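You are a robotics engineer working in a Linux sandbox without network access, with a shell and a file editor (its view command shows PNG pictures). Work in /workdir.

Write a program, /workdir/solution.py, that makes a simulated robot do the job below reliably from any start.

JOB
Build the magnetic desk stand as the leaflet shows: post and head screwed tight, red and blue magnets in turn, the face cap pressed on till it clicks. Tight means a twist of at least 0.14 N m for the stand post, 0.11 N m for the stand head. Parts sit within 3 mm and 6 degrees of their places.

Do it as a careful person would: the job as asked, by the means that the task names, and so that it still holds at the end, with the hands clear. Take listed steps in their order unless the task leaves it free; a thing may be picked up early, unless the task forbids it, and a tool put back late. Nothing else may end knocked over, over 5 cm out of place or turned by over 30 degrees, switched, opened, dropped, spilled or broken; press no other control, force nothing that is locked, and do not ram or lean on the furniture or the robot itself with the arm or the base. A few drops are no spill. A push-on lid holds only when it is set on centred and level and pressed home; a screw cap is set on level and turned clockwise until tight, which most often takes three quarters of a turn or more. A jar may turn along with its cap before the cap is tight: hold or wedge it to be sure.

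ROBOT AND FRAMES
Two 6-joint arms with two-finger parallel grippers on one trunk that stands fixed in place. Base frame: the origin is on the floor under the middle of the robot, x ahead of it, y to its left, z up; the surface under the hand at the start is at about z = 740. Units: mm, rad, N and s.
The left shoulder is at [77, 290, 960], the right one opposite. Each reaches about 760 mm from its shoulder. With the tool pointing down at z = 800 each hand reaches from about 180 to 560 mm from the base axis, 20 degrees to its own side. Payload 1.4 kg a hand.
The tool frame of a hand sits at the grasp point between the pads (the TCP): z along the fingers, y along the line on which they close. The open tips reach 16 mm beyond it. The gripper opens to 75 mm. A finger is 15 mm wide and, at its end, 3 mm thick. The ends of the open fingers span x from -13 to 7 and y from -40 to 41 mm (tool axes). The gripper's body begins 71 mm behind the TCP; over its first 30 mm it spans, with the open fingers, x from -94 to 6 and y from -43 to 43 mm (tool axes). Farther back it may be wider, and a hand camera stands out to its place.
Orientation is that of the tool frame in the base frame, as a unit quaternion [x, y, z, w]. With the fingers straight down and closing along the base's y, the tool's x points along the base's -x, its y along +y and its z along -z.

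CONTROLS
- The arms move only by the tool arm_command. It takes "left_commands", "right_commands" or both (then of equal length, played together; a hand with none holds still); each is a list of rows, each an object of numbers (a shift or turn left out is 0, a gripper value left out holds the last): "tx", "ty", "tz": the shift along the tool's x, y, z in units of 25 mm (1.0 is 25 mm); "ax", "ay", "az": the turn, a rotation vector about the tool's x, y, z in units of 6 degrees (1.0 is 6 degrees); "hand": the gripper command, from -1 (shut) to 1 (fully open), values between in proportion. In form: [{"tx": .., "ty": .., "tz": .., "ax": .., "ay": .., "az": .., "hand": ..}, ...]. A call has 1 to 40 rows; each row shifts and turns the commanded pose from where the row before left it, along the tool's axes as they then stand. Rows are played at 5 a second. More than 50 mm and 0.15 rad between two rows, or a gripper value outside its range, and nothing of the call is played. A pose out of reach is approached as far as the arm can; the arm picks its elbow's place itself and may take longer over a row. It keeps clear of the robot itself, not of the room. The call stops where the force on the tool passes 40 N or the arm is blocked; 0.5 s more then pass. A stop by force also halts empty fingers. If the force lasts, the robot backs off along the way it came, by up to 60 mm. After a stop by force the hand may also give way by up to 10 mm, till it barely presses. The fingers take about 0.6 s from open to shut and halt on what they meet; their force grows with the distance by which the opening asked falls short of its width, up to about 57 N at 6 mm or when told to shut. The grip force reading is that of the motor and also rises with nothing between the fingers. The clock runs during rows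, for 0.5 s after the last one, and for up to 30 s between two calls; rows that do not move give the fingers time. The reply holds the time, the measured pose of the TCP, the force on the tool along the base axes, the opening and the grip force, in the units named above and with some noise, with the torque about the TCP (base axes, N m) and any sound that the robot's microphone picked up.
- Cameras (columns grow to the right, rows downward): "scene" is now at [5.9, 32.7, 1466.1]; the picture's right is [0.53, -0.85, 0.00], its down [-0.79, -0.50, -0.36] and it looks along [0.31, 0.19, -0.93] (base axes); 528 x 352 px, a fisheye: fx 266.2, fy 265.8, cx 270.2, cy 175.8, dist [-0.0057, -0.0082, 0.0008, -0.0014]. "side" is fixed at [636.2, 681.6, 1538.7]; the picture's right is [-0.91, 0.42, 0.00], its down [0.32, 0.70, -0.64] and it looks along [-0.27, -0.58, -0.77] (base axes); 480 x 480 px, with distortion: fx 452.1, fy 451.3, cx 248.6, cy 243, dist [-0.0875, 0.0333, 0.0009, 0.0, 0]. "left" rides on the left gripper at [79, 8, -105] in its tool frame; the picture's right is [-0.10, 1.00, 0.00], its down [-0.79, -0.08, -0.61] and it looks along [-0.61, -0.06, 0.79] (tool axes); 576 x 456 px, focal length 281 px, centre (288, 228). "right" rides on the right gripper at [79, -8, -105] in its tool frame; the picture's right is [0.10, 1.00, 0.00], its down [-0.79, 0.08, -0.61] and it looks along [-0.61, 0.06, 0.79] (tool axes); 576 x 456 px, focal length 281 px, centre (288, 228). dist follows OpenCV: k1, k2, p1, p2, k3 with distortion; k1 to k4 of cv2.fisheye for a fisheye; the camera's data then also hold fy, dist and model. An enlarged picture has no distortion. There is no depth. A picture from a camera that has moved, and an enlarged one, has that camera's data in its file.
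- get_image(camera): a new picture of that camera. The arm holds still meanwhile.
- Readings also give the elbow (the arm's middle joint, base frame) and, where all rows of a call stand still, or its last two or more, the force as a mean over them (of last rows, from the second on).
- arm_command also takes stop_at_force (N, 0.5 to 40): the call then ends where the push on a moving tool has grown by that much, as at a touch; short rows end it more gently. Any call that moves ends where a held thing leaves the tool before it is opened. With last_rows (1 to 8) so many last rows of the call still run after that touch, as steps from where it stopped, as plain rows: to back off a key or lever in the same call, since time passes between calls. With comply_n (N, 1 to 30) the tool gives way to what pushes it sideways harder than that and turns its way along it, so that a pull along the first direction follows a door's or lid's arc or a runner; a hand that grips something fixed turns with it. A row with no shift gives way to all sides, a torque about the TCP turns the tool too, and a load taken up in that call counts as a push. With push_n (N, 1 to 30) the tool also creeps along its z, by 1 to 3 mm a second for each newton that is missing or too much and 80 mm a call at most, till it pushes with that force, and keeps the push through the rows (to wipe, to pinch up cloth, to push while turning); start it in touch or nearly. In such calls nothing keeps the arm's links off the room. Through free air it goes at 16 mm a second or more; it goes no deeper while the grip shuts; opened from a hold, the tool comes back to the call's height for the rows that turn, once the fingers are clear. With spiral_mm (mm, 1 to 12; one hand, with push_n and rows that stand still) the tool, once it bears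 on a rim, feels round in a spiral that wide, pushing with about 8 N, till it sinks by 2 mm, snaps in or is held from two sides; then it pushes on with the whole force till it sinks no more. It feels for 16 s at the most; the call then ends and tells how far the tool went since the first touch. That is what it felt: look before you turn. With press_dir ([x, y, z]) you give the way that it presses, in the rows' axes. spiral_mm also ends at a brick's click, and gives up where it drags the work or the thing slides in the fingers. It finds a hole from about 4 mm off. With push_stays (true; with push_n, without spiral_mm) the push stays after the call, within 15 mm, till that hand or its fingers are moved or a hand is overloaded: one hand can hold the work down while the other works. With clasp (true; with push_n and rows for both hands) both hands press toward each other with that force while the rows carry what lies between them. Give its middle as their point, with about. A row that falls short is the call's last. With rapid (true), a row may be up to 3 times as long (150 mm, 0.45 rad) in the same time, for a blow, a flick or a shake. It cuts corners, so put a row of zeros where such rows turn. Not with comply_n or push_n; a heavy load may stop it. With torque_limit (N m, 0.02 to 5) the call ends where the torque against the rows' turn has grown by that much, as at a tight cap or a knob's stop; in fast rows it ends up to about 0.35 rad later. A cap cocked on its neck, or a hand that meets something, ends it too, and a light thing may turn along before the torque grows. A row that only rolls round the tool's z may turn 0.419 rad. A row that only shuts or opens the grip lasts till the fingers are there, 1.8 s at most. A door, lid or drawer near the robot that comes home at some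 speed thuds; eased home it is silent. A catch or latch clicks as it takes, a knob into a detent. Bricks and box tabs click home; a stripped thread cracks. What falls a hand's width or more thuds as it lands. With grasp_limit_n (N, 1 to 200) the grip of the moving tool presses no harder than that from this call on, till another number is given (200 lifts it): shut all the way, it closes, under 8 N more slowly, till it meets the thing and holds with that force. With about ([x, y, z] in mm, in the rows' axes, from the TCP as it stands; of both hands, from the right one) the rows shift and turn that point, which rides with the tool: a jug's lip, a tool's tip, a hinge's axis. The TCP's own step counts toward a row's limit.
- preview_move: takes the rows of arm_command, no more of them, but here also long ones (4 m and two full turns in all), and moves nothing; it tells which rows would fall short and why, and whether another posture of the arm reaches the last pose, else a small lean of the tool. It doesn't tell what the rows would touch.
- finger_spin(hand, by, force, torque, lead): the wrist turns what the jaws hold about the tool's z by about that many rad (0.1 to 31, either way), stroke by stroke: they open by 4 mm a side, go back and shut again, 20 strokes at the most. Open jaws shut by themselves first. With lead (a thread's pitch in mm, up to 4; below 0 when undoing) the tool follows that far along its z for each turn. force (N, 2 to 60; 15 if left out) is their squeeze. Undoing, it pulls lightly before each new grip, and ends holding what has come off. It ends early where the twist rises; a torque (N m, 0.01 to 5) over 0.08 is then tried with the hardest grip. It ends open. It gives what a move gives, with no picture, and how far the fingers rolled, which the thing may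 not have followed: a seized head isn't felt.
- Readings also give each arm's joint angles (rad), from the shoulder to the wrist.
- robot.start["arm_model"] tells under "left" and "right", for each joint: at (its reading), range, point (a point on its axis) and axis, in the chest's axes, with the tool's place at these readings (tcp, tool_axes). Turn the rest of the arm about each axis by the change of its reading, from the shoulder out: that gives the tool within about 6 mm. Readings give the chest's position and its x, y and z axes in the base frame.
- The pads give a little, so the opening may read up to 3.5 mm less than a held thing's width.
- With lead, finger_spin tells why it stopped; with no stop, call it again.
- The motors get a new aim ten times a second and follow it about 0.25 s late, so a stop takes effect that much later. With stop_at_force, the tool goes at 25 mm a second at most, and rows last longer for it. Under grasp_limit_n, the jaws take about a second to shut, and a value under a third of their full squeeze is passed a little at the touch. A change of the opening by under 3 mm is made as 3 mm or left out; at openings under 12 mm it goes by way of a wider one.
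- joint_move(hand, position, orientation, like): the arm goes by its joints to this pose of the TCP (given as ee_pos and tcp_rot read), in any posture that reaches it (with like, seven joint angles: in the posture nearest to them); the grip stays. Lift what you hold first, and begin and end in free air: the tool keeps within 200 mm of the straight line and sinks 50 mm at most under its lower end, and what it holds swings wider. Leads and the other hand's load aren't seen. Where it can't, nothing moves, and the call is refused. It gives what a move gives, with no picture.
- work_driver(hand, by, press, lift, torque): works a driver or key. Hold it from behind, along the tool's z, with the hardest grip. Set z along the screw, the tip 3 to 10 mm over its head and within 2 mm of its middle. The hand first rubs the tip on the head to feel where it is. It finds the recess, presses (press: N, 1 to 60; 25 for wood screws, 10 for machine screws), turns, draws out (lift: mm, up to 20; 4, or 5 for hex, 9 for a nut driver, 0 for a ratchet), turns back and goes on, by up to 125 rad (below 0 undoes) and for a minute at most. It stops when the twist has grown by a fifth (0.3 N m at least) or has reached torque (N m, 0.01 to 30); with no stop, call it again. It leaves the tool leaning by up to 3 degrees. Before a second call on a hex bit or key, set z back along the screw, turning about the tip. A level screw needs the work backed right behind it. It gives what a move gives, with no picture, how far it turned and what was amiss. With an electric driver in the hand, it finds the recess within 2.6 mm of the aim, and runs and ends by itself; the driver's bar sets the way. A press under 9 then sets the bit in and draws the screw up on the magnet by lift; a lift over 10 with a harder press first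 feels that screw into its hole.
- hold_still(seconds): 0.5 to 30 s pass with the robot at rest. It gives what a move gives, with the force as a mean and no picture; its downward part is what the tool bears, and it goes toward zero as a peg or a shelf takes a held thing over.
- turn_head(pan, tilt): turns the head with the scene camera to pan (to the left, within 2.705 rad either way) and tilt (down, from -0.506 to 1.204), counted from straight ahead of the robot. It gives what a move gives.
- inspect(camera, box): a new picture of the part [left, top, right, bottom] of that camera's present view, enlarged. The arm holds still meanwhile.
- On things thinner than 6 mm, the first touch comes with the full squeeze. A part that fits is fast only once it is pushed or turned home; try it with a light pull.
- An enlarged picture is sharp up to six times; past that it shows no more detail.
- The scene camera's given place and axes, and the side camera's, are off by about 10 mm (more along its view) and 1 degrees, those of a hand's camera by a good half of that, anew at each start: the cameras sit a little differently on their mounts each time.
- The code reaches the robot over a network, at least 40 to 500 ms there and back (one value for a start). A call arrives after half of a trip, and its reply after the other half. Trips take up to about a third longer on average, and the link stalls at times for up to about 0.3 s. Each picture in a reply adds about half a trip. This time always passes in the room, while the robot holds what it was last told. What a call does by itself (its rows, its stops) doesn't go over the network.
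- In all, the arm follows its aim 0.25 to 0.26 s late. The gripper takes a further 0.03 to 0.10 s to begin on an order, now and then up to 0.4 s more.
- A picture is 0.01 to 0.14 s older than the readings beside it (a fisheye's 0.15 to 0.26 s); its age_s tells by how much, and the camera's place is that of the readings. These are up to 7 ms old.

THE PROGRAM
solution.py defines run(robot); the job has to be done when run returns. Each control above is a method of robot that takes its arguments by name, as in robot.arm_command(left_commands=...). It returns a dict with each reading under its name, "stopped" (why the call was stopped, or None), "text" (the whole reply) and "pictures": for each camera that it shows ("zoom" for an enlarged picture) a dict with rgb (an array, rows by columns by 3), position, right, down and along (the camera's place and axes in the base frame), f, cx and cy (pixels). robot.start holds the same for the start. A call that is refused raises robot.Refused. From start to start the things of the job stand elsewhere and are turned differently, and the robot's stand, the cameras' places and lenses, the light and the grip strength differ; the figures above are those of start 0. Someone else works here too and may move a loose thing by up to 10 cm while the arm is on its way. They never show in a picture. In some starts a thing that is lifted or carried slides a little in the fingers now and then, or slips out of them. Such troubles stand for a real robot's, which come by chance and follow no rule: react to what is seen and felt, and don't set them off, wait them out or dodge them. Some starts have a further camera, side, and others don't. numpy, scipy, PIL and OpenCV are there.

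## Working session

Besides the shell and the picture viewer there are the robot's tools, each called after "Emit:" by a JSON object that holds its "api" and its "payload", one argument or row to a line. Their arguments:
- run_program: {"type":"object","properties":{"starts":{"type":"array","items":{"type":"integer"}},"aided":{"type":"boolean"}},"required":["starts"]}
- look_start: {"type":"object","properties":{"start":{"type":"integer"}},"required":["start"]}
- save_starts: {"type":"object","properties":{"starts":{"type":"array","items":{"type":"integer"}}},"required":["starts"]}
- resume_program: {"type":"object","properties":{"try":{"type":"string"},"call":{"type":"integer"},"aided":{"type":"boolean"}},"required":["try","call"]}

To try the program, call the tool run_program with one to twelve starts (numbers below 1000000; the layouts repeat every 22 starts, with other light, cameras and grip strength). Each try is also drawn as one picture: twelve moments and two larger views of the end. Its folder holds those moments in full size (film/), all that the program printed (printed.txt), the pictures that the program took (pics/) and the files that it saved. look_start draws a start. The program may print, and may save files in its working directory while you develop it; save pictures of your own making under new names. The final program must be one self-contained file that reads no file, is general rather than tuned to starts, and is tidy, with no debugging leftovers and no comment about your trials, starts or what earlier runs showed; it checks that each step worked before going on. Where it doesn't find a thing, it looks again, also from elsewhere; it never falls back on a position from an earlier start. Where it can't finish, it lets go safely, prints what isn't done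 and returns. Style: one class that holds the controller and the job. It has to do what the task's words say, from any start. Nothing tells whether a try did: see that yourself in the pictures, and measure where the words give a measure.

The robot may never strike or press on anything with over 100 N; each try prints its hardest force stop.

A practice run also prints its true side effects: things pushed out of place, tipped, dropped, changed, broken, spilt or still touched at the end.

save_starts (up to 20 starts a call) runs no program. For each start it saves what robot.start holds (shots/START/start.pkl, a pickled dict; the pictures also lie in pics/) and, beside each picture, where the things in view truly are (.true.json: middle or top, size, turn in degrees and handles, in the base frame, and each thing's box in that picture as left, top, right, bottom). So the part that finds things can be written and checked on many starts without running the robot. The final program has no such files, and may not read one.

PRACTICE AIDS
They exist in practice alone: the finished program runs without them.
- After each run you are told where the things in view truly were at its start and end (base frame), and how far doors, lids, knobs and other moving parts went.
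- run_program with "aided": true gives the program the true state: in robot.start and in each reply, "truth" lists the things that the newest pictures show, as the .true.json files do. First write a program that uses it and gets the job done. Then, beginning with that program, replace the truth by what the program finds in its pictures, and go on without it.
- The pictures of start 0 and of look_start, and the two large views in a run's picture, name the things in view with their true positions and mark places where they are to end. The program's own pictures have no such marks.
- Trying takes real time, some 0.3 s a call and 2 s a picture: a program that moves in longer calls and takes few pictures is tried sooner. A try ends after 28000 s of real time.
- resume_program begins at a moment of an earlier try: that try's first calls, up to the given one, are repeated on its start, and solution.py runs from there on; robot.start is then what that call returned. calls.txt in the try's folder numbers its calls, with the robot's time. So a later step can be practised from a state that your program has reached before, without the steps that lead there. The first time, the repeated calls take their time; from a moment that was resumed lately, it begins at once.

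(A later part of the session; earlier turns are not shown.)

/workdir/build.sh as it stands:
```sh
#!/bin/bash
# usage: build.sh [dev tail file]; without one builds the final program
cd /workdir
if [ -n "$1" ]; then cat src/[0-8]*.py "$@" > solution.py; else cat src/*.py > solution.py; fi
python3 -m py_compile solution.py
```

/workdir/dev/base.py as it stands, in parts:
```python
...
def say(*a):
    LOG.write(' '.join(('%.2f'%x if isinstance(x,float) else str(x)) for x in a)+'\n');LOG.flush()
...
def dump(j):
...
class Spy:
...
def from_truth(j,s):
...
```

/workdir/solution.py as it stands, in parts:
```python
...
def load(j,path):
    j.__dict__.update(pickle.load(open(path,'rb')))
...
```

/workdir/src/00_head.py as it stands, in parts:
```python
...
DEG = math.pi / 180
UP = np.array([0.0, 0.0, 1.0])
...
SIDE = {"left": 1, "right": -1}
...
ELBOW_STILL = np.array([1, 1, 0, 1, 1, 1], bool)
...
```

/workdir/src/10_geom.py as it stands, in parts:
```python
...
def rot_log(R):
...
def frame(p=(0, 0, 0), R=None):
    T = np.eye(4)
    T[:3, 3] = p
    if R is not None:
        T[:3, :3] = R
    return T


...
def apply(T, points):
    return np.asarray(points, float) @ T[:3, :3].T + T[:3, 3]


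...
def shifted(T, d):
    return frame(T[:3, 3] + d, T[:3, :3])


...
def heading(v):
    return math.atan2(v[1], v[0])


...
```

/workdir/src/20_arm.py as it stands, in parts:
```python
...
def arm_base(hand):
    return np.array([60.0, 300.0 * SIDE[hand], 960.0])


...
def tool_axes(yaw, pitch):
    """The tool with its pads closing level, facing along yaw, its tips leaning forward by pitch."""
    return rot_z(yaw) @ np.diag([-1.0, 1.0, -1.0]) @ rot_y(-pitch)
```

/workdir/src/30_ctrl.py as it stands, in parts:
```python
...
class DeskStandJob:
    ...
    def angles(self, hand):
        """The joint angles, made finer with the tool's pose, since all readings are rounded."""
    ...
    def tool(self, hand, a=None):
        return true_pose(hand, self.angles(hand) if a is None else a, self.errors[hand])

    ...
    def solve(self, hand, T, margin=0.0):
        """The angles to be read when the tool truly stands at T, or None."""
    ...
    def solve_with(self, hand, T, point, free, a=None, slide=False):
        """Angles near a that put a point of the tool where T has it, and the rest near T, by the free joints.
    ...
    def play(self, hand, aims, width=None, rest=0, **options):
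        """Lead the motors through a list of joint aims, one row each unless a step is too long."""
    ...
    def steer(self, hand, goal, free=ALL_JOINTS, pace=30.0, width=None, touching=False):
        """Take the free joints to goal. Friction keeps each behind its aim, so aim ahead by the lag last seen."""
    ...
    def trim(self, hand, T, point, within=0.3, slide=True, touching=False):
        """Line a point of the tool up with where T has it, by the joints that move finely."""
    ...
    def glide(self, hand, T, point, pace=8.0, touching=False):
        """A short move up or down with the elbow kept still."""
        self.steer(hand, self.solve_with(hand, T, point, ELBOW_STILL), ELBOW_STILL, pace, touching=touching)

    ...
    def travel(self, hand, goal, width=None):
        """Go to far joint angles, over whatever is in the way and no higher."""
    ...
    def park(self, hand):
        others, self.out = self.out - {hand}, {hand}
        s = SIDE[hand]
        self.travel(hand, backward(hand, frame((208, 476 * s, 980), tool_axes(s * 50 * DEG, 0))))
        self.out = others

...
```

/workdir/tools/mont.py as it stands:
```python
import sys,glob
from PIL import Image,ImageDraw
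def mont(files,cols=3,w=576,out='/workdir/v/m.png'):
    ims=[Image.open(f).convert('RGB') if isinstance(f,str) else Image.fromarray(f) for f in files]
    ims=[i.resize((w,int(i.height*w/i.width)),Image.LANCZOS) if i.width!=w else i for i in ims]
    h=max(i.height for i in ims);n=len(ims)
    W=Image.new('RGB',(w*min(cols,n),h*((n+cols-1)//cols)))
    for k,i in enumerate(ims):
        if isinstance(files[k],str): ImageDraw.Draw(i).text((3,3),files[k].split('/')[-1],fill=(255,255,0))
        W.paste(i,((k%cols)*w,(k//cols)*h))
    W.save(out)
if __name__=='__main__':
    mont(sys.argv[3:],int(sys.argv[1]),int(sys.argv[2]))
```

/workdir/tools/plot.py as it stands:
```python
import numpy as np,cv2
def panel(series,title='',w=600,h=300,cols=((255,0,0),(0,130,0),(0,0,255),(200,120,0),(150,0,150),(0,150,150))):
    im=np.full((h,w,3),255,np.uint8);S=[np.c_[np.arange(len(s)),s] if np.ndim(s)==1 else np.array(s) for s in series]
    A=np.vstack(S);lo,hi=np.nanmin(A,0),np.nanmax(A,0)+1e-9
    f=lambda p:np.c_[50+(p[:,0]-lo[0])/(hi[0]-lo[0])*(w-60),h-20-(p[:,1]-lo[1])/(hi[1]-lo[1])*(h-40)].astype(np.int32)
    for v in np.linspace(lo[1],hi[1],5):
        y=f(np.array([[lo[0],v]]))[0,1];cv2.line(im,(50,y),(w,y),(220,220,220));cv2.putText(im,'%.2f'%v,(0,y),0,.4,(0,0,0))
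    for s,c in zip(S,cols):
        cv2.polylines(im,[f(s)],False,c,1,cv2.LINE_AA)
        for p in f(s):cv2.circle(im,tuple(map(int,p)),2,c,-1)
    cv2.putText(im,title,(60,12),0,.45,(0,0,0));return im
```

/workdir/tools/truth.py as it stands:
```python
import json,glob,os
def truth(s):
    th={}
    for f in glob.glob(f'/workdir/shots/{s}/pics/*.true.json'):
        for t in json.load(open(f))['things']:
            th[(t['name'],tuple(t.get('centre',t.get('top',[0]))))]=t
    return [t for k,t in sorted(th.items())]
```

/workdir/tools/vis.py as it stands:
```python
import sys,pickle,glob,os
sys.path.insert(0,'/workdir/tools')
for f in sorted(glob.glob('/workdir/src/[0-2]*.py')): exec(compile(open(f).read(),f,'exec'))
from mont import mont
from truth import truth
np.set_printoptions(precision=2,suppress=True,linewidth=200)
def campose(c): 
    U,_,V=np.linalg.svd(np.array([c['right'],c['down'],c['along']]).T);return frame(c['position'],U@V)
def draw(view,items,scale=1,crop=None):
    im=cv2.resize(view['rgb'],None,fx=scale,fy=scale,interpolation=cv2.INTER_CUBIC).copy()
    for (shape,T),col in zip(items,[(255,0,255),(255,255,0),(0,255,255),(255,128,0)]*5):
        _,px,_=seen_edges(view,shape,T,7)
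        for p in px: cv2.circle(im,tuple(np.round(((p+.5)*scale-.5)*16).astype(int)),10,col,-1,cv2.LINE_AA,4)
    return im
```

```bash
cd /workdir && cat runs/012_start0/log.txt; python3 tools/mont.py 4 400 runs/012_start0/v/*.png
```

```text
view 1 [  79.24   -7.72 -105.48] [3.73 5.67 6.5 ] [ 0.67 -1.93 -0.95] after [ 0.01  0.01 -0.03] [ 0.01 -0.03 -0.02]
view 2 [  78.52   -7.33 -105.05] [-2.22  2.65  0.3 ] [-0.16 -0.1  -0.04] after [-0.36  0.44 -0.06] [-0.14 -0.05  0.16]
view 3 [  78.79   -7.95 -104.76] [ 2.85 -2.33  0.62] [ 0.13 -0.41 -0.11] after [ 0.36 -0.36  0.12] [ 0.03  0.08 -0.08]
view 4 [  78.81   -6.37 -104.61] [0.63 1.13 3.1 ] [-0.45 -0.41  0.53] after [-0.12  0.31  0.83] [-0.21 -0.08  0.42]
view 5 [  79.27   -8.45 -105.56] [ 0.26 -0.2  -1.37] [ 0.09  0.05 -0.74] after [ 0.22  0.1  -0.47] [ 0.13  0.04 -0.5 ]
view 6 [  78.31   -7.67 -104.99] [ 0.46 -1.8  -0.95] [-0.26 -0.05  0.2 ] after [ 0.41 -0.94 -0.4 ] [-0.14 -0.    0.15]
view 7 [  79.56   -7.58 -106.02] [ 0.12  2.04 -0.43] [ 0.07 -0.22  0.23] after [-0.06  1.22 -0.43] [ 0.06 -0.19  0.2 ]
right 36.70 [ 2.7   2.01 -1.21] [-0.8  -0.99 -1.14  0.17 -0.07  1.84  2.37 -1.95  0.59  0.26  0.04] [-2.58 -0.48  0.57] [ 0.07 -0.37  0.09] [  78.17   -5.75 -103.76]
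view 9 [  79.35    8.37 -105.35] [ 7.3  -9.22  7.08] [ 1.15 -3.86 -1.52] after [ 0.02 -0.02 -0.03] [ 0.02 -0.05  0.02]
view 10 [  77.98    7.7  -104.56] [-0.74  0.19  1.13] [0.21 0.07 0.23] after [-0.07  0.04  0.18] [0.07 0.03 0.04]
view 11 [  78.35    8.15 -105.21] [ 0.43 -2.34  1.46] [-0.49 -0.13  0.21] after [-0.01 -0.26  0.22] [-0.02  0.06  0.12]
view 12 [  78.56    9.14 -104.98] [ 2.69  2.04 -0.24] [-0.21 -0.09  0.68] after [ 0.89  0.62 -0.03] [-0.16  0.2   0.54]
view 13 [  78.87    7.18 -105.56] [-1.62  0.7  -0.33] [ 0.18  0.03 -0.58] after [-0.4  -0.05 -0.18] [ 0.11 -0.02 -0.43]
view 14 [  78.37    7.69 -104.67] [-0.24  0.13 -0.02] [-0.3   0.22  0.15] after [-0.02  0.11  0.01] [-0.21  0.15  0.13]
view 15 [  79.18    8.39 -105.72] [ 0.11  0.7  -0.76] [-0.11 -0.13  0.25] after [ 0.31  0.34 -0.2 ] [-0.1  -0.14  0.17]
left 41.51 [14.41 11.43 -0.97] [ 0.71 -0.45  0.15  0.23  0.27  2.83 -3.76 -1.51  0.26  0.   -0.02] [-2.08 -0.2   0.45] [-0.25 -0.86  0.02] [ 73.26  11.38 -96.7 ]
```

View /workdir/v/m.png

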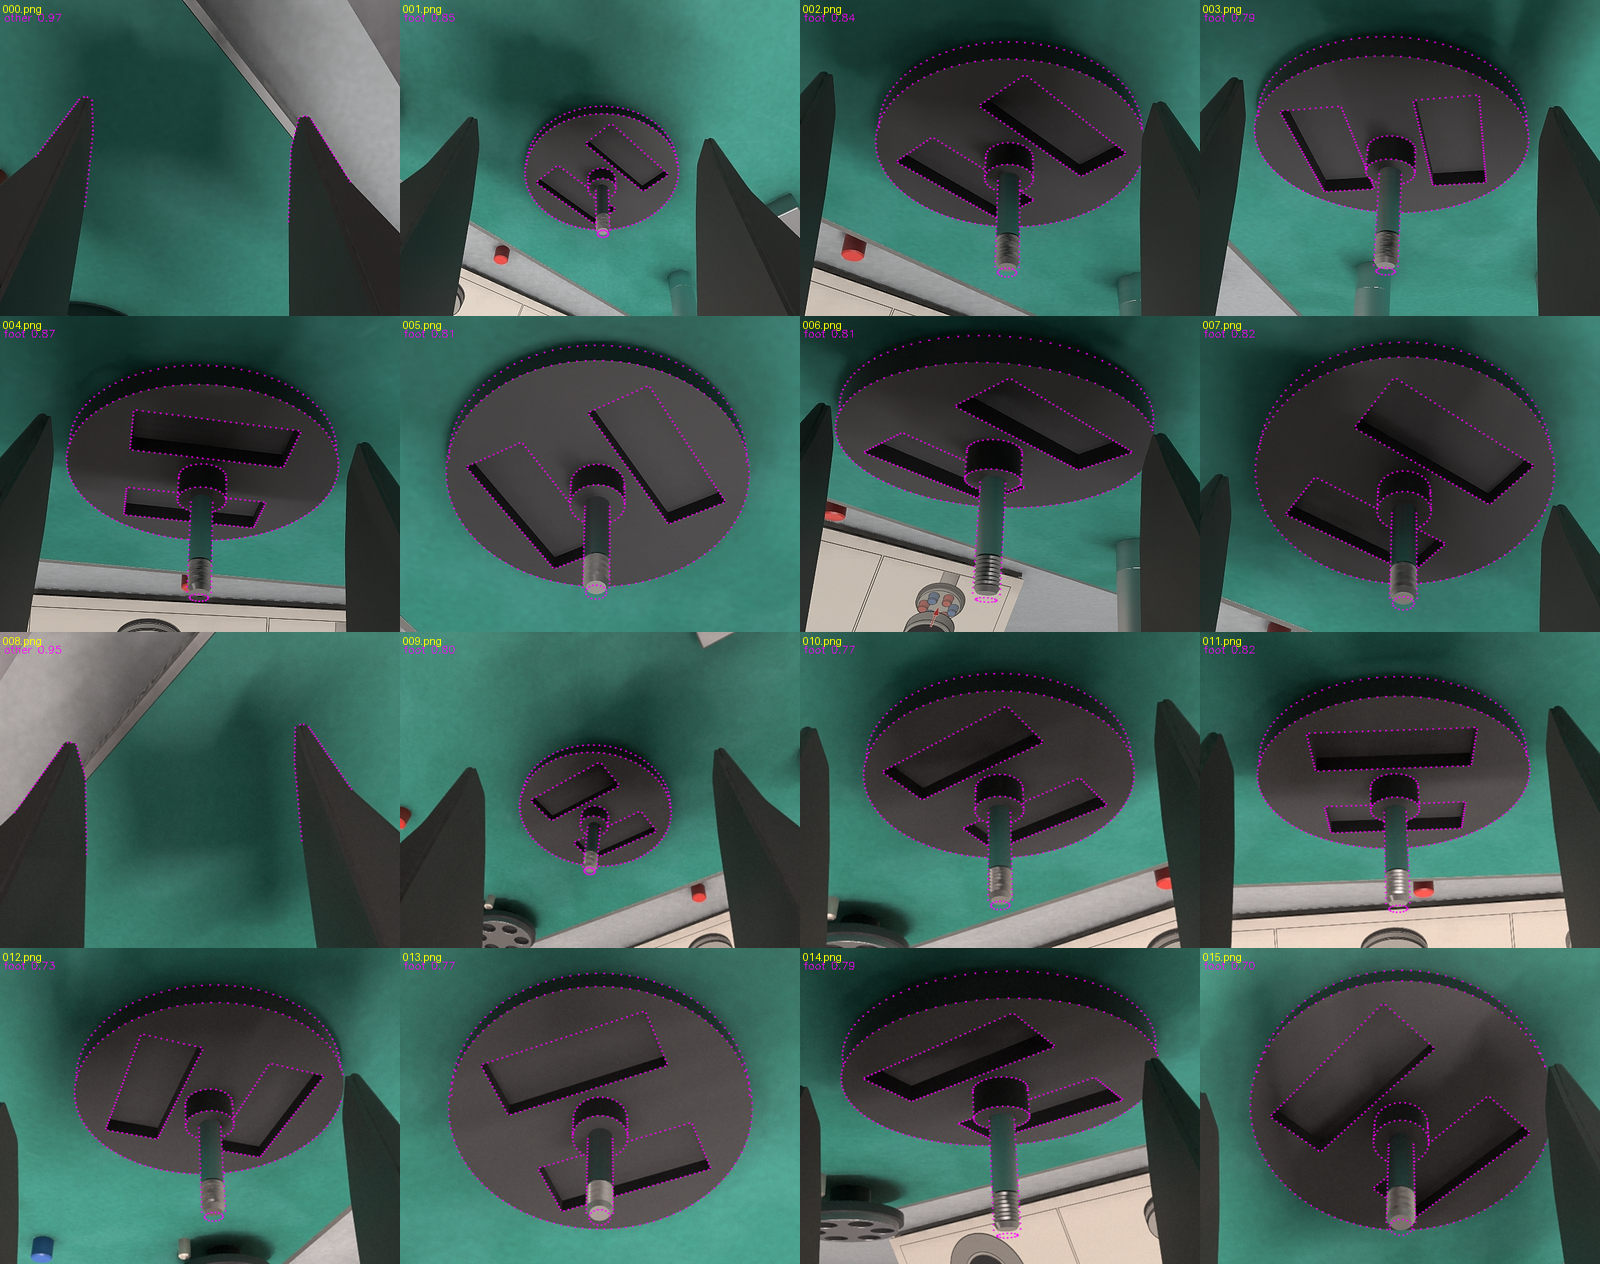

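```bash
cd /workdir && cat > dev/t2.py <<'E'
def run(robot):
    robot=Spy(robot);j=DeskStandJob(robot)
    for h in SIDE:j.park(h)
    from_truth(j,0)
    h='left';pt=np.array([0,0,16.])
    def watch(tag,T):
        a0=j.angles(h);o=[]
        for k in range(3):
            j.now=robot.hold_still(seconds=.5);o.append((j.angles(h)-a0)/DEG)
        say(tag,apply(j.tool(h),pt)-apply(T,pt),rot_log(j.tool(h)[:3,:3]@T[:3,:3].T)/DEG,'lag',(j.aim[h]-j.angles(h))/DEG,'creep',o[0],np.abs(o[2]-o[0]).max(),robot.n)
    for p in ((400,120,795),(330,80,795),(470,120,900)):
        T=frame(p,tool_axes(heading(p-arm_base(h)),20*DEG));a=j.solve(h,T)
        j.travel(h,j.solve_with(h,shifted(T,35*UP),pt,ELBOW_STILL,a));watch('hover',T)
        for k in range(2):
            j.glide(h,shifted(T,15*UP),pt);watch('15',T)
            j.glide(h,T,pt);watch('0',T)
            j.trim(h,shifted(T,(apply(j.tool(h),pt)-apply(T,pt))[2]*UP),pt,.2);watch('trim',T)
            j.glide(h,shifted(T,35*UP),pt);watch('35',T)
E
./build.sh dev/base.py dev/t2.py
```

```text
(no output)
```

Emit:
{"api": "run_program", "payload": {
  "starts": [0]
}}

```text
start 0: the program ran to its end; ended at 206 s after 137 calls; force stops 0; side effects: none; picture: runs/013_start0/film.png
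truly, at the start (base frame, mm): ballast weight middle [345.0, 185.0, 759.0], turned -87.0 degrees; ballast weight middle [410.0, 185.0, 759.0], turned -94.0 degrees; foot cover middle [530.0, 374.0, 764.0], turned -153.0 degrees; trim ring middle [365.0, 315.0, 757.0], turned -90.0 degrees; red magnet middle [608.0, 64.0, 746.0], turned 130.0 degrees; blue magnet middle [437.0, -108.0, 758.0], turned 151.0 degrees; red magnet middle [411.0, -69.0, 758.0], turned 22.0 degrees; blue magnet middle [298.0, -106.0, 758.0], turned -91.0 degrees; red magnet middle [400.0, -216.0, 758.0], turned -90.0 degrees; blue magnet middle [340.0, -216.0, 758.0], turned -90.0 degrees; stand post middle [515.0, 185.0, 800.0], turned -90.0 degrees; stand head middle [543.0, -94.0, 763.0], turned 141.0 degrees; face cap middle [572.0, -243.0, 760.0], turned -43.0 degrees; desk stand pallet middle [440.0, 50.0, 751.0], turned -90.0 degrees; stand foot middle [480.0, 50.0, 780.0], turned -90.0 degrees
truly, at the end (base frame, mm): ballast weight middle [345.0, 185.0, 759.0], turned -87.0 degrees; ballast weight middle [410.0, 185.0, 759.0], turned -94.0 degrees; foot cover middle [530.0, 374.0, 764.0], turned -153.0 degrees; trim ring middle [365.0, 315.0, 757.0], turned -90.0 degrees; red magnet middle [608.0, 64.0, 746.0], turned 130.0 degrees; blue magnet middle [437.0, -108.0, 758.0], turned 151.0 degrees; red magnet middle [411.0, -69.0, 758.0], turned 22.0 degrees; blue magnet middle [298.0, -106.0, 758.0], turned -91.0 degrees; red magnet middle [400.0, -216.0, 758.0], turned -90.0 degrees; blue magnet middle [340.0, -216.0, 758.0], turned -90.0 degrees; stand post middle [515.0, 185.0, 800.0], turned -90.0 degrees; stand head middle [543.0, -94.0, 763.0], turned 141.0 degrees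; face cap middle [572.0, -243.0, 760.0], turned -43.0 degrees; stand foot middle [480.0, 50.0, 780.0], turned -90.0 degrees; desk stand pallet middle [440.0, 50.0, 751.0], turned -90.0 degrees; desk stand leaflet middle [746.0, 27.0, 873.0], turned -85.0 degrees
```

```bash
cd /workdir && cat runs/013_start0/log.txt
```

```text
hover [-2.47  2.95 34.19] [-1.11 -1.79  0.06] lag [-0.05  0.8   0.24 -0.81  0.7   0.54] creep [ 0.02 -0.01  0.02 -0.15 -0.02  0.07] 0.00 9
15 [ 0.2  -0.29 15.84] [-0.89 -1.45  0.4 ] lag [-0.21  0.92 -0.2  -0.97  0.64 -0.41] creep [-0.    0.01 -0.02 -0.04  0.   -0.03] 0.00 13
0 [ 1.66 -1.78  0.78] [-0.89 -1.06  0.19] lag [-0.14  1.04 -0.29 -0.4  -0.49  0.88] creep [-0.    0.21  0.02  0.01 -0.01 -0.  ] 0.00 17
trim [0.12 0.11 0.76] [-0.38 -0.77  0.29] lag [-0.2  -0.04 -0.19  0.69 -0.09  0.2 ] creep [0. 0. 0. 0. 0. 0.] 0.03 26
35 [ 1.24 -0.02 32.95] [-1.33 -2.6  -0.04] lag [-0.2  -1.8  -0.03  0.97 -0.48  0.76] creep [ 0.    0.   -0.03  0.08  0.    0.  ] 0.00 30
15 [-0.81  0.43 13.27] [-0.6  -1.13  0.  ] lag [-0.21  1.04 -0.29 -0.3   0.05 -0.45] creep [-0.    0.01 -0.01 -0.01 -0.   -0.  ] 0.00 34
0 [-2.67  1.4  -1.58] [-0.03 -0.07  0.01] lag [-0.12  0.9  -0.26 -0.78  0.04  0.17] creep [ 0.01  0.04  0.   -0.13  0.   -0.03] 0.00 38
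trim [-0.54  0.8  -0.49] [-0.34 -0.48 -0.02] lag [-0.24 -0.46 -0.19  0.93  0.18  0.07] creep [ 0.    0.   -0.01  0.18 -0.01 -0.  ] 0.00 47
35 [-0.93  1.31 35.89] [-1.11 -2.34 -0.02] lag [-0.32 -1.68 -0.03  0.47  0.5  -0.56] creep [-0.    0.01 -0.01  0.06 -0.    0.02] 0.00 51
hover [ 1.77 -4.94 41.2 ] [-1.99 -2.21 -0.  ] lag [ 0.06 -1.5   1.34 -1.44 -0.5  -0.13] creep [ 0.01  0.01 -0.   -0.05  0.    0.  ] 0.00 55
15 [ 1.83 -3.71 15.2 ] [-0.67 -0.64 -0.16] lag [ 0.18  0.89  0.26 -0.47  0.08  0.86] creep [ 0.    0.09 -0.05  0.06  0.    0.  ] 0.00 59
0 [-3.27  1.24 -1.04] [ 0.95  1.19 -0.48] lag [ 0.34  0.93  0.27 -0.99  0.61  0.56] creep [-0.    0.01 -0.01 -0.01 -0.   -0.  ] 0.00 63
trim [ 0.42 -0.35 -0.02] [ 0.52  0.42 -0.19] lag [ 0.08 -0.3   0.33  1.29  0.62 -0.87] creep [0. 0. 0. 0. 0. 0.] 0.00 70
35 [-1.54  1.6  34.97] [-0.83 -0.71  0.37] lag [ 0.25 -1.48  0.46  0.61 -0.39 -0.58] creep [0.   0.   0.01 0.   0.   0.  ] 0.00 74
15 [-0.22  0.22 15.7 ] [ 0.02 -0.17  0.15] lag [ 0.15  1.13  0.25 -0.56  0.43  0.73] creep [ 0.01  0.    0.02 -0.09  0.    0.  ] 0.00 78
0 [ 0.09  0.18 -1.24] [ 0.52  0.65 -0.27] lag [ 0.2   0.93  0.31 -0.45 -0.28  0.43] creep [-0.   -0.   -0.   -0.11  0.01  0.  ] 0.00 82
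trim [ 0.34 -0.08 -0.48] [ 0.55  0.52 -0.28] lag [ 0.   -0.28  0.36 -0.84  0.08 -0.09] creep [0. 0. 0. 0. 0. 0.] 0.00 91
35 [ 2.12 -0.92 36.95] [-1.24 -1.79 -0.1 ] lag [ 0.08 -1.24  0.43  0.87 -0.04 -0.75] creep [ 0.   -0.02  0.03  0.02  0.    0.  ] 0.00 95
hover [-2.96  1.71 33.12] [-1.27 -3.08 -0.08] lag [ 0.17  1.32 -1.57  1.11 -0.3  -0.87] creep [-0.   -0.02  0.03  0.03 -0.   -0.  ] 0.03 100
15 [-0.08 -0.45 15.04] [-0.85 -1.93  0.03] lag [ 0.07  1.36 -0.19 -0.73 -0.34 -0.79] creep [ 0.    0.01 -0.01 -0.06  0.    0.  ] 0.00 104
0 [-0.06 -0.25 -0.3 ] [-0.23 -0.58 -0.13] lag [ 0.21  1.39 -0.22 -0.66 -0.33  0.34] creep [0. 0. 0. 0. 0. 0.] 0.00 108
trim [-0.08  0.04  0.17] [-0.24 -0.56  0.  ] lag [ 0.21  0.5  -0.07  0.16  0.04 -0.12] creep [0. 0. 0. 0. 0. 0.] 0.00 112
35 [-2.92  1.51 22.93] [-0.78 -2.05  0.01] lag [ 0.16 -2.13  0.08  0.52 -0.06 -0.24] creep [ 0.    0.01  0.   -0.   -0.   -0.  ] 0.01 116
15 [-2.28  1.23 10.98] [-0.46 -1.1   0.01] lag [ 0.19  1.03 -0.32 -0.91 -0.34 -0.24] creep [ 0.    0.01 -0.01 -0.01  0.    0.  ] 0.00 120
0 [ 1.18 -0.67  0.33] [-0.35 -0.85 -0.02] lag [ 0.09  1.03 -0.09 -0.64  0.03 -0.22] creep [-0.    0.01 -0.03 -0.09  0.01  0.01] 0.00 124
trim [0.06 0.21 1.07] [-0.27 -0.66  0.02] lag [ 0.12 -0.52 -0.18  1.15  0.03 -0.23] creep [0. 0. 0. 0. 0. 0.] 0.00 133
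35 [-0.59  0.94 38.04] [-1.62 -3.98  0.06] lag [ 0.11 -1.85  0.19  0.59 -0.07 -0.24] creep [ 0.01 -0.01  0.01  0.01  0.    0.  ] 0.00 137
```

```bash
cd /workdir && tail -22 runs/008_start1/solution.py; python3 - <<'E'
import sys;sys.path.insert(0,'/workdir/tools')
from vis import *
from plot import panel
ims=[]
for f in sorted(glob.glob('runs/008*/log.pkl')):
    L=pickle.load(open(f,'rb'));print(len(L),len(L[1]))
    c=np.degrees([l[0] for l in L[1:]]);a=np.degrees([l[1] for l in L[1:]])
    for j in (0,1,3,4): ims.append(panel([c[:,j]-c[0,j],a[:,j]-c[0,j]],'j%d'%j,w=800,h=260))
mont(ims,2,800)
E
```

```text
    a4=np.arcsin(z[1]);pit=np.arctan2(z[0],z[2])%(2*np.pi)
    M=(ry(pit)@rx(-a4)).T@L;a5=np.arctan2(M[1,0],M[0,0])
    r=np.hypot(w[0],w[1])-20-73.6*np.sin(pit);u=w[2]-73.6*np.cos(pit)
    l2=np.hypot(245,60);c=(r*r+u*u-264**2-l2**2)/(2*264*l2)
    if abs(c)>1:return None
    e=np.arccos(c);a1=np.arctan2(r,u)-np.arctan2(l2*np.sin(e),264+l2*c);a2=e+np.arctan2(60,245)
    return np.array([a0,a1,a2,pit-a1-a2,a4,a5])
def run(robot):
    h='left';r=robot.start;C=pose(r,h);log=[]
    def go(B,still=0):
        nonlocal C,r
        r=robot.arm_command(left_commands=rows(C,B)+[{}]*still);C=B.copy()
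        log.append((ik(h,B),ik(h,pose(r,h)),r[h+'_wrist_force'],r[h+'_moment'],r['t']))
    go(mk([400,150,960]),2)
    B=mk([500,50,930],-25,25);go(B,3);a=ik(h,B)
    d=np.radians([0.1,0.1,0.1,0.15,0.15,0.15])
    for s,n in ((1,22),(-1,34)):
        for i in range(n):
            a=a+s*d;go(fk(h,a))
    for s in (10,-10,10,5,5,-20,-3,-3,20,-10):
        a=a+s*d;go(fk(h,a));go(C)
    pickle.dump(log,open('log.pkl','wb'))
78 5
78 5
```

View /workdir/v/m.png

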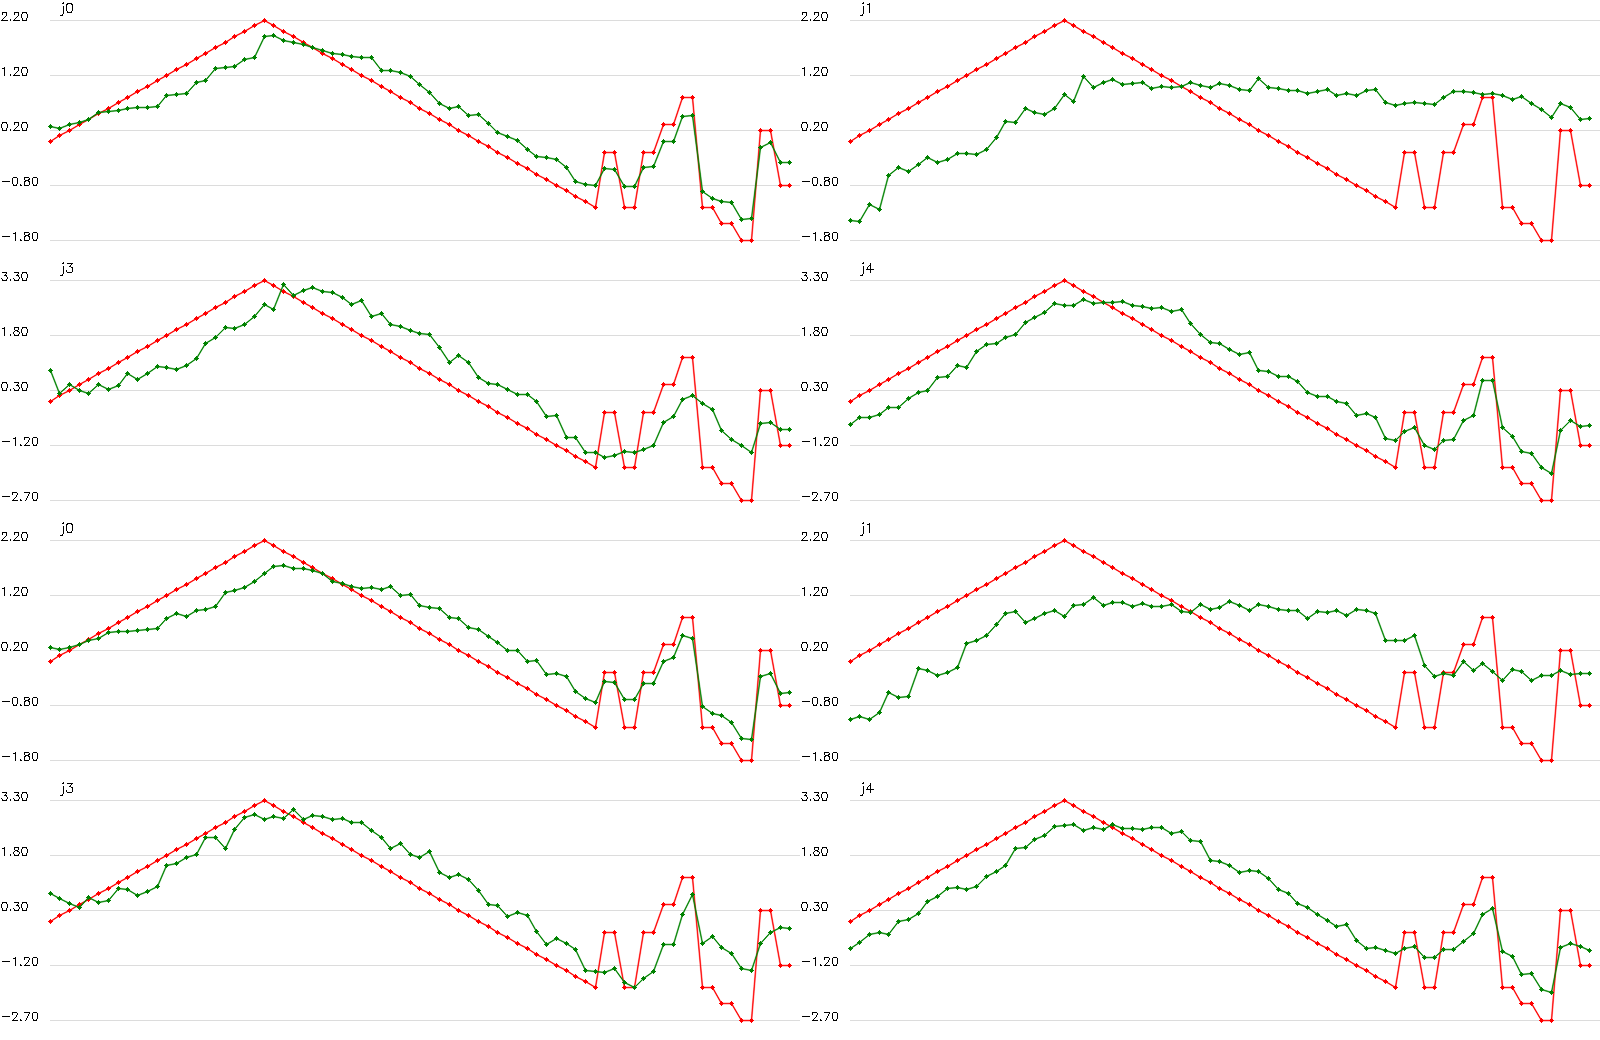

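```bash
cd /workdir && cat > dev/t3.py <<'E'
def run(robot):
    robot=Spy(robot);j=DeskStandJob(robot);L=[]
    for h,p in (('left',(450,120,900)),('right',(400,-150,880))):
        T=frame(p,tool_axes(heading(p-arm_base(h)),20*DEG));j.steer(h,j.solve(h,T));a0=j.angles(h);j.play(h,[a0],rest=3);o=[]
        u=np.r_[np.arange(0,11),np.arange(9,-11,-1),np.arange(-9,9),6,4,2,4,6,8,6,2,-2,-6,-4,-2,0,2]
        for k in u:
            j.play(h,[a0+k*DEG*np.array([.08,0,0,.17,.17,.2])],rest=3);o.append((j.aim[h]-a0,j.angles(h)-a0))
        for k in np.r_[np.arange(0,14),np.arange(11,-12,-2),np.arange(-9,9,2)]:
            j.play(h,[a0+k*DEG*np.array([0,.27,0,0,0,0])],rest=3);o.append((j.aim[h]-a0,j.angles(h)-a0))
        L.append((len(u),np.degrees(o)))
        j.park(h)
    pickle.dump(L,open('log.pkl','wb'))
E
./build.sh dev/base.py dev/t3.py
```

```text
(no output)
```

Emit:
{"api": "run_program", "payload": {
  "starts": [3]
}}

```text
start 3: the program ran to its end; ended at 285 s after 204 calls; force stops 0; side effects: none; picture: runs/014_start3/film.png
truly, at the start (base frame, mm): ballast weight middle [345.0, 135.0, 759.0], turned -87.0 degrees; ballast weight middle [410.0, 135.0, 759.0], turned -94.0 degrees; foot cover middle [478.0, 293.0, 764.0], turned 71.0 degrees; trim ring middle [365.0, 265.0, 757.0], turned -90.0 degrees; red magnet middle [585.0, 34.0, 758.0], turned 152.0 degrees; blue magnet middle [335.0, 34.0, 758.0], turned 154.0 degrees; red magnet middle [508.0, -72.0, 758.0], turned -45.0 degrees; blue magnet middle [431.0, -132.0, 758.0], turned 158.0 degrees; red magnet middle [400.0, -266.0, 758.0], turned -90.0 degrees; blue magnet middle [340.0, -266.0, 758.0], turned -90.0 degrees; stand post middle [515.0, 135.0, 800.0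], turned -90.0 degrees; stand head middle [486.0, -217.0, 763.0], turned 93.0 degrees; face cap middle [547.0, -291.0, 760.0], turned -90.0 degrees; desk stand pallet middle [440.0, 0.0, 751.0], turned -90.0 degrees; stand foot middle [480.0, 0.0, 780.0], turned -90.0 degrees
truly, at the end (base frame, mm): ballast weight middle [345.0, 135.0, 759.0], turned -87.0 degrees; ballast weight middle [410.0, 135.0, 759.0], turned -94.0 degrees; foot cover middle [478.0, 293.0, 764.0], turned 71.0 degrees; trim ring middle [365.0, 265.0, 757.0], turned -90.0 degrees; red magnet middle [585.0, 34.0, 758.0], turned 152.0 degrees; blue magnet middle [335.0, 34.0, 758.0], turned 154.0 degrees; red magnet middle [508.0, -72.0, 758.0], turned -45.0 degrees; blue magnet middle [431.0, -132.0, 758.0], turned 158.0 degrees; red magnet middle [400.0, -266.0, 758.0], turned -90.0 degrees; blue magnet middle [340.0, -266.0, 758.0], turned -90.0 degrees; stand post middle [515.0, 135.0, 800.0], turned -90.0 degrees; stand head middle [486.0, -217.0, 763.0], turned 93.0 degrees; face cap middle [547.0, -291.0, 760.0], turned -90.0 degrees
```

```bash
cd /workdir; python3 - <<'E'
import sys;sys.path.insert(0,'/workdir/tools')
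from vis import *
from plot import panel
ims=[]
for n,o in pickle.load(open('runs/014_start3/log.pkl','rb')):
    for j in (0,3,4): ims.append(panel([o[:n,:,j]],'j%d'%j,w=420,h=400))
    ims.append(panel([o[n:,:,1]],'j1',w=420,h=400))
mont(ims,4,420)
E
```

```text
(no output)
```

View /workdir/v/m.png

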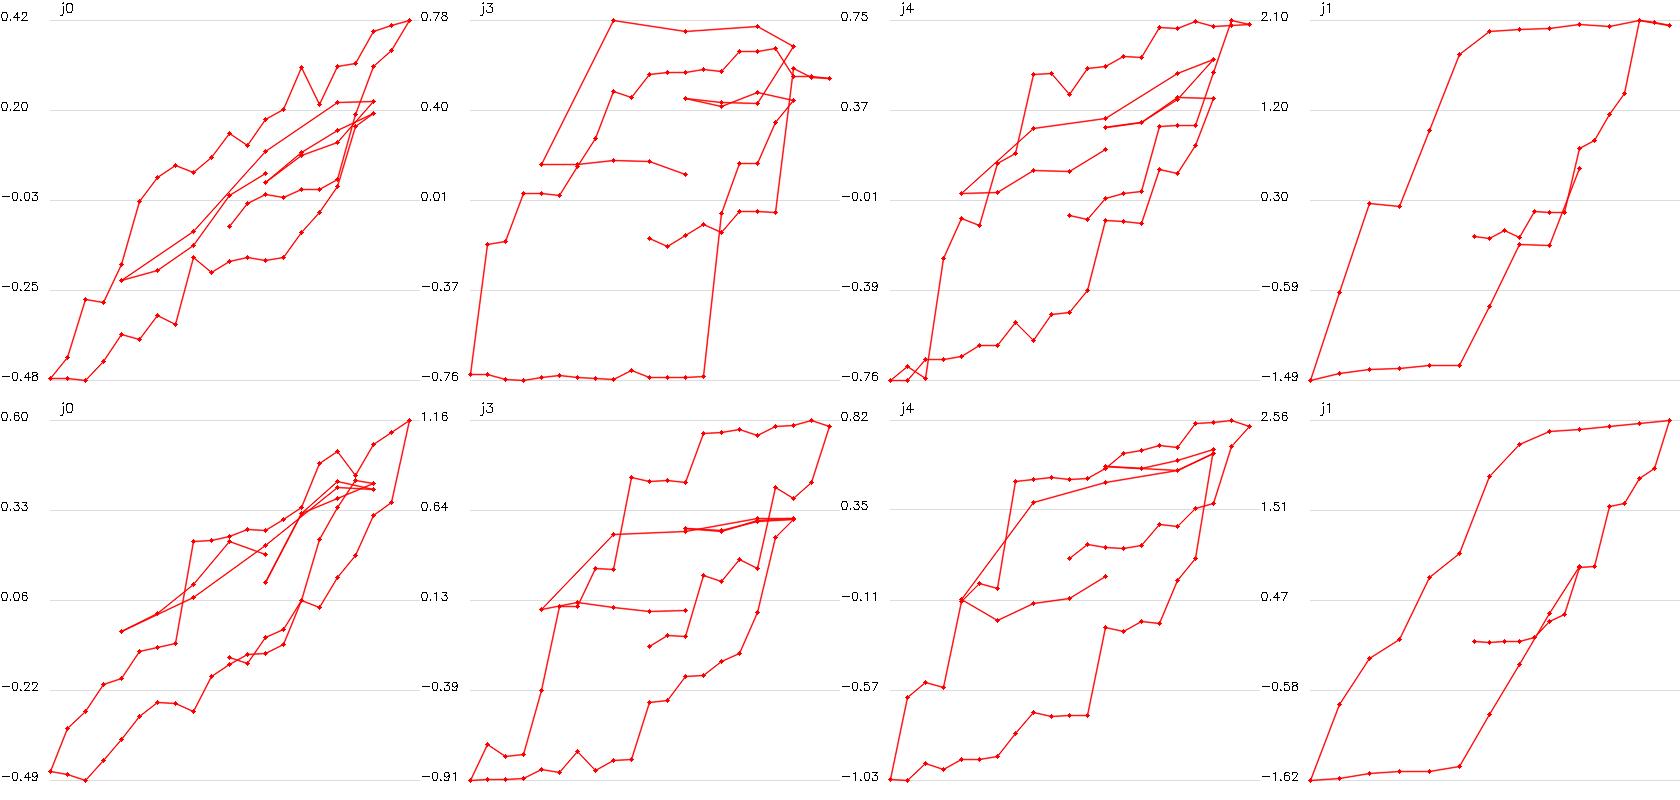

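```bash
cd /workdir && cat > dev/t3.py <<'E'
def run(robot):
    robot=Spy(robot);j=DeskStandJob(robot);L=[];rng=np.random.default_rng(1)
    for h,p in (('left',(450,120,900)),('right',(400,-150,880))):
        T=frame(p,tool_axes(heading(p-arm_base(h)),20*DEG));j.steer(h,j.solve(h,T));a0=j.angles(h);j.play(h,[a0],rest=3)
        for n,amp in ((40,np.array([1.,0,0,2.5,2.5,2.5])),(26,np.array([0,3.5,0,0,0,0]))):
            o=[]
            for k in range(n):
                a=j.angles(h);u=amp*rng.uniform(.3,1,6)*DEG*np.where(rng.random(6)<.5+(a0-a)/DEG/3,1,-1)
                j.play(h,[a+u,a],rest=2);o.append((u,j.angles(h)-a))
            L.append(np.degrees(o))
        j.park(h)
    pickle.dump(L,open('log.pkl','wb'))
E
./build.sh dev/base.py dev/t3.py; cat >> tools/plot.py <<'E'
def scatter(P,title='',w=420,h=400):
    im=np.full((h,w,3),255,np.uint8);P=np.array(P);m=np.abs(P).max(0)+1e-9
    f=lambda p:(int(w/2+p[0]/m[0]*(w/2-10)),int(h/2-p[1]/m[1]*(h/2-20)))
    cv2.line(im,(0,h//2),(w,h//2),(200,200,200));cv2.line(im,(w//2,0),(w//2,h),(200,200,200))
    for p in P:cv2.circle(im,f(p),3,(255,0,0),-1)
    cv2.putText(im,'%s  x+-%.2f y+-%.2f'%(title,*m),(10,12),0,.45,(0,0,0));return im
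E
```

```text
(no output)
```

Emit:
{"api": "run_program", "payload": {
  "starts": [3]
}}

```text
start 3: the program ran to its end; ended at 198 s after 140 calls; force stops 0; side effects: none; picture: runs/015_start3/film.png
truly, at the start (base frame, mm): ballast weight middle [345.0, 135.0, 759.0], turned -87.0 degrees; ballast weight middle [410.0, 135.0, 759.0], turned -94.0 degrees; foot cover middle [478.0, 293.0, 764.0], turned 71.0 degrees; trim ring middle [365.0, 265.0, 757.0], turned -90.0 degrees; red magnet middle [585.0, 34.0, 758.0], turned 152.0 degrees; blue magnet middle [335.0, 34.0, 758.0], turned 154.0 degrees; red magnet middle [508.0, -72.0, 758.0], turned -45.0 degrees; blue magnet middle [431.0, -132.0, 758.0], turned 158.0 degrees; red magnet middle [400.0, -266.0, 758.0], turned -90.0 degrees; blue magnet middle [340.0, -266.0, 758.0], turned -90.0 degrees; stand post middle [515.0, 135.0, 800.0], turned -90.0 degrees; stand head middle [486.0, -217.0, 763.0], turned 93.0 degrees; face cap middle [547.0, -291.0, 760.0], turned -90.0 degrees; desk stand pallet middle [440.0, 0.0, 751.0], turned -90.0 degrees; stand foot middle [480.0, 0.0, 780.0], turned -90.0 degrees
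truly, at the end (base frame, mm): ballast weight middle [345.0, 135.0, 759.0], turned -87.0 degrees; ballast weight middle [410.0, 135.0, 759.0], turned -94.0 degrees; foot cover middle [478.0, 293.0, 764.0], turned 71.0 degrees; trim ring middle [365.0, 265.0, 757.0], turned -90.0 degrees; red magnet middle [585.0, 34.0, 758.0], turned 152.0 degrees; blue magnet middle [335.0, 34.0, 758.0], turned 154.0 degrees; red magnet middle [508.0, -72.0, 758.0], turned -45.0 degrees; blue magnet middle [431.0, -132.0, 758.0], turned 158.0 degrees; red magnet middle [400.0, -266.0, 758.0], turned -90.0 degrees; blue magnet middle [340.0, -266.0, 758.0], turned -90.0 degrees; stand post middle [515.0, 135.0, 800.0], turned -90.0 degrees; stand head middle [486.0, -217.0, 763.0], turned 93.0 degrees; face cap middle [547.0, -291.0, 760.0], turned -90.0 degrees
```

```bash
cd /workdir && python3 - <<'E'
import sys;sys.path.insert(0,'/workdir/tools')
from vis import *
from plot import scatter
ims=[];L=pickle.load(open('runs/015_start3/log.pkl','rb'))
for o,p in (L[:2],L[2:]):
    for j in (0,3,4): ims.append(scatter(o[:,:,j],'j%d'%j))
    ims.append(scatter(p[:,:,1],'j1'))
mont(ims,4,420)
E
```

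```text
(no output)
```

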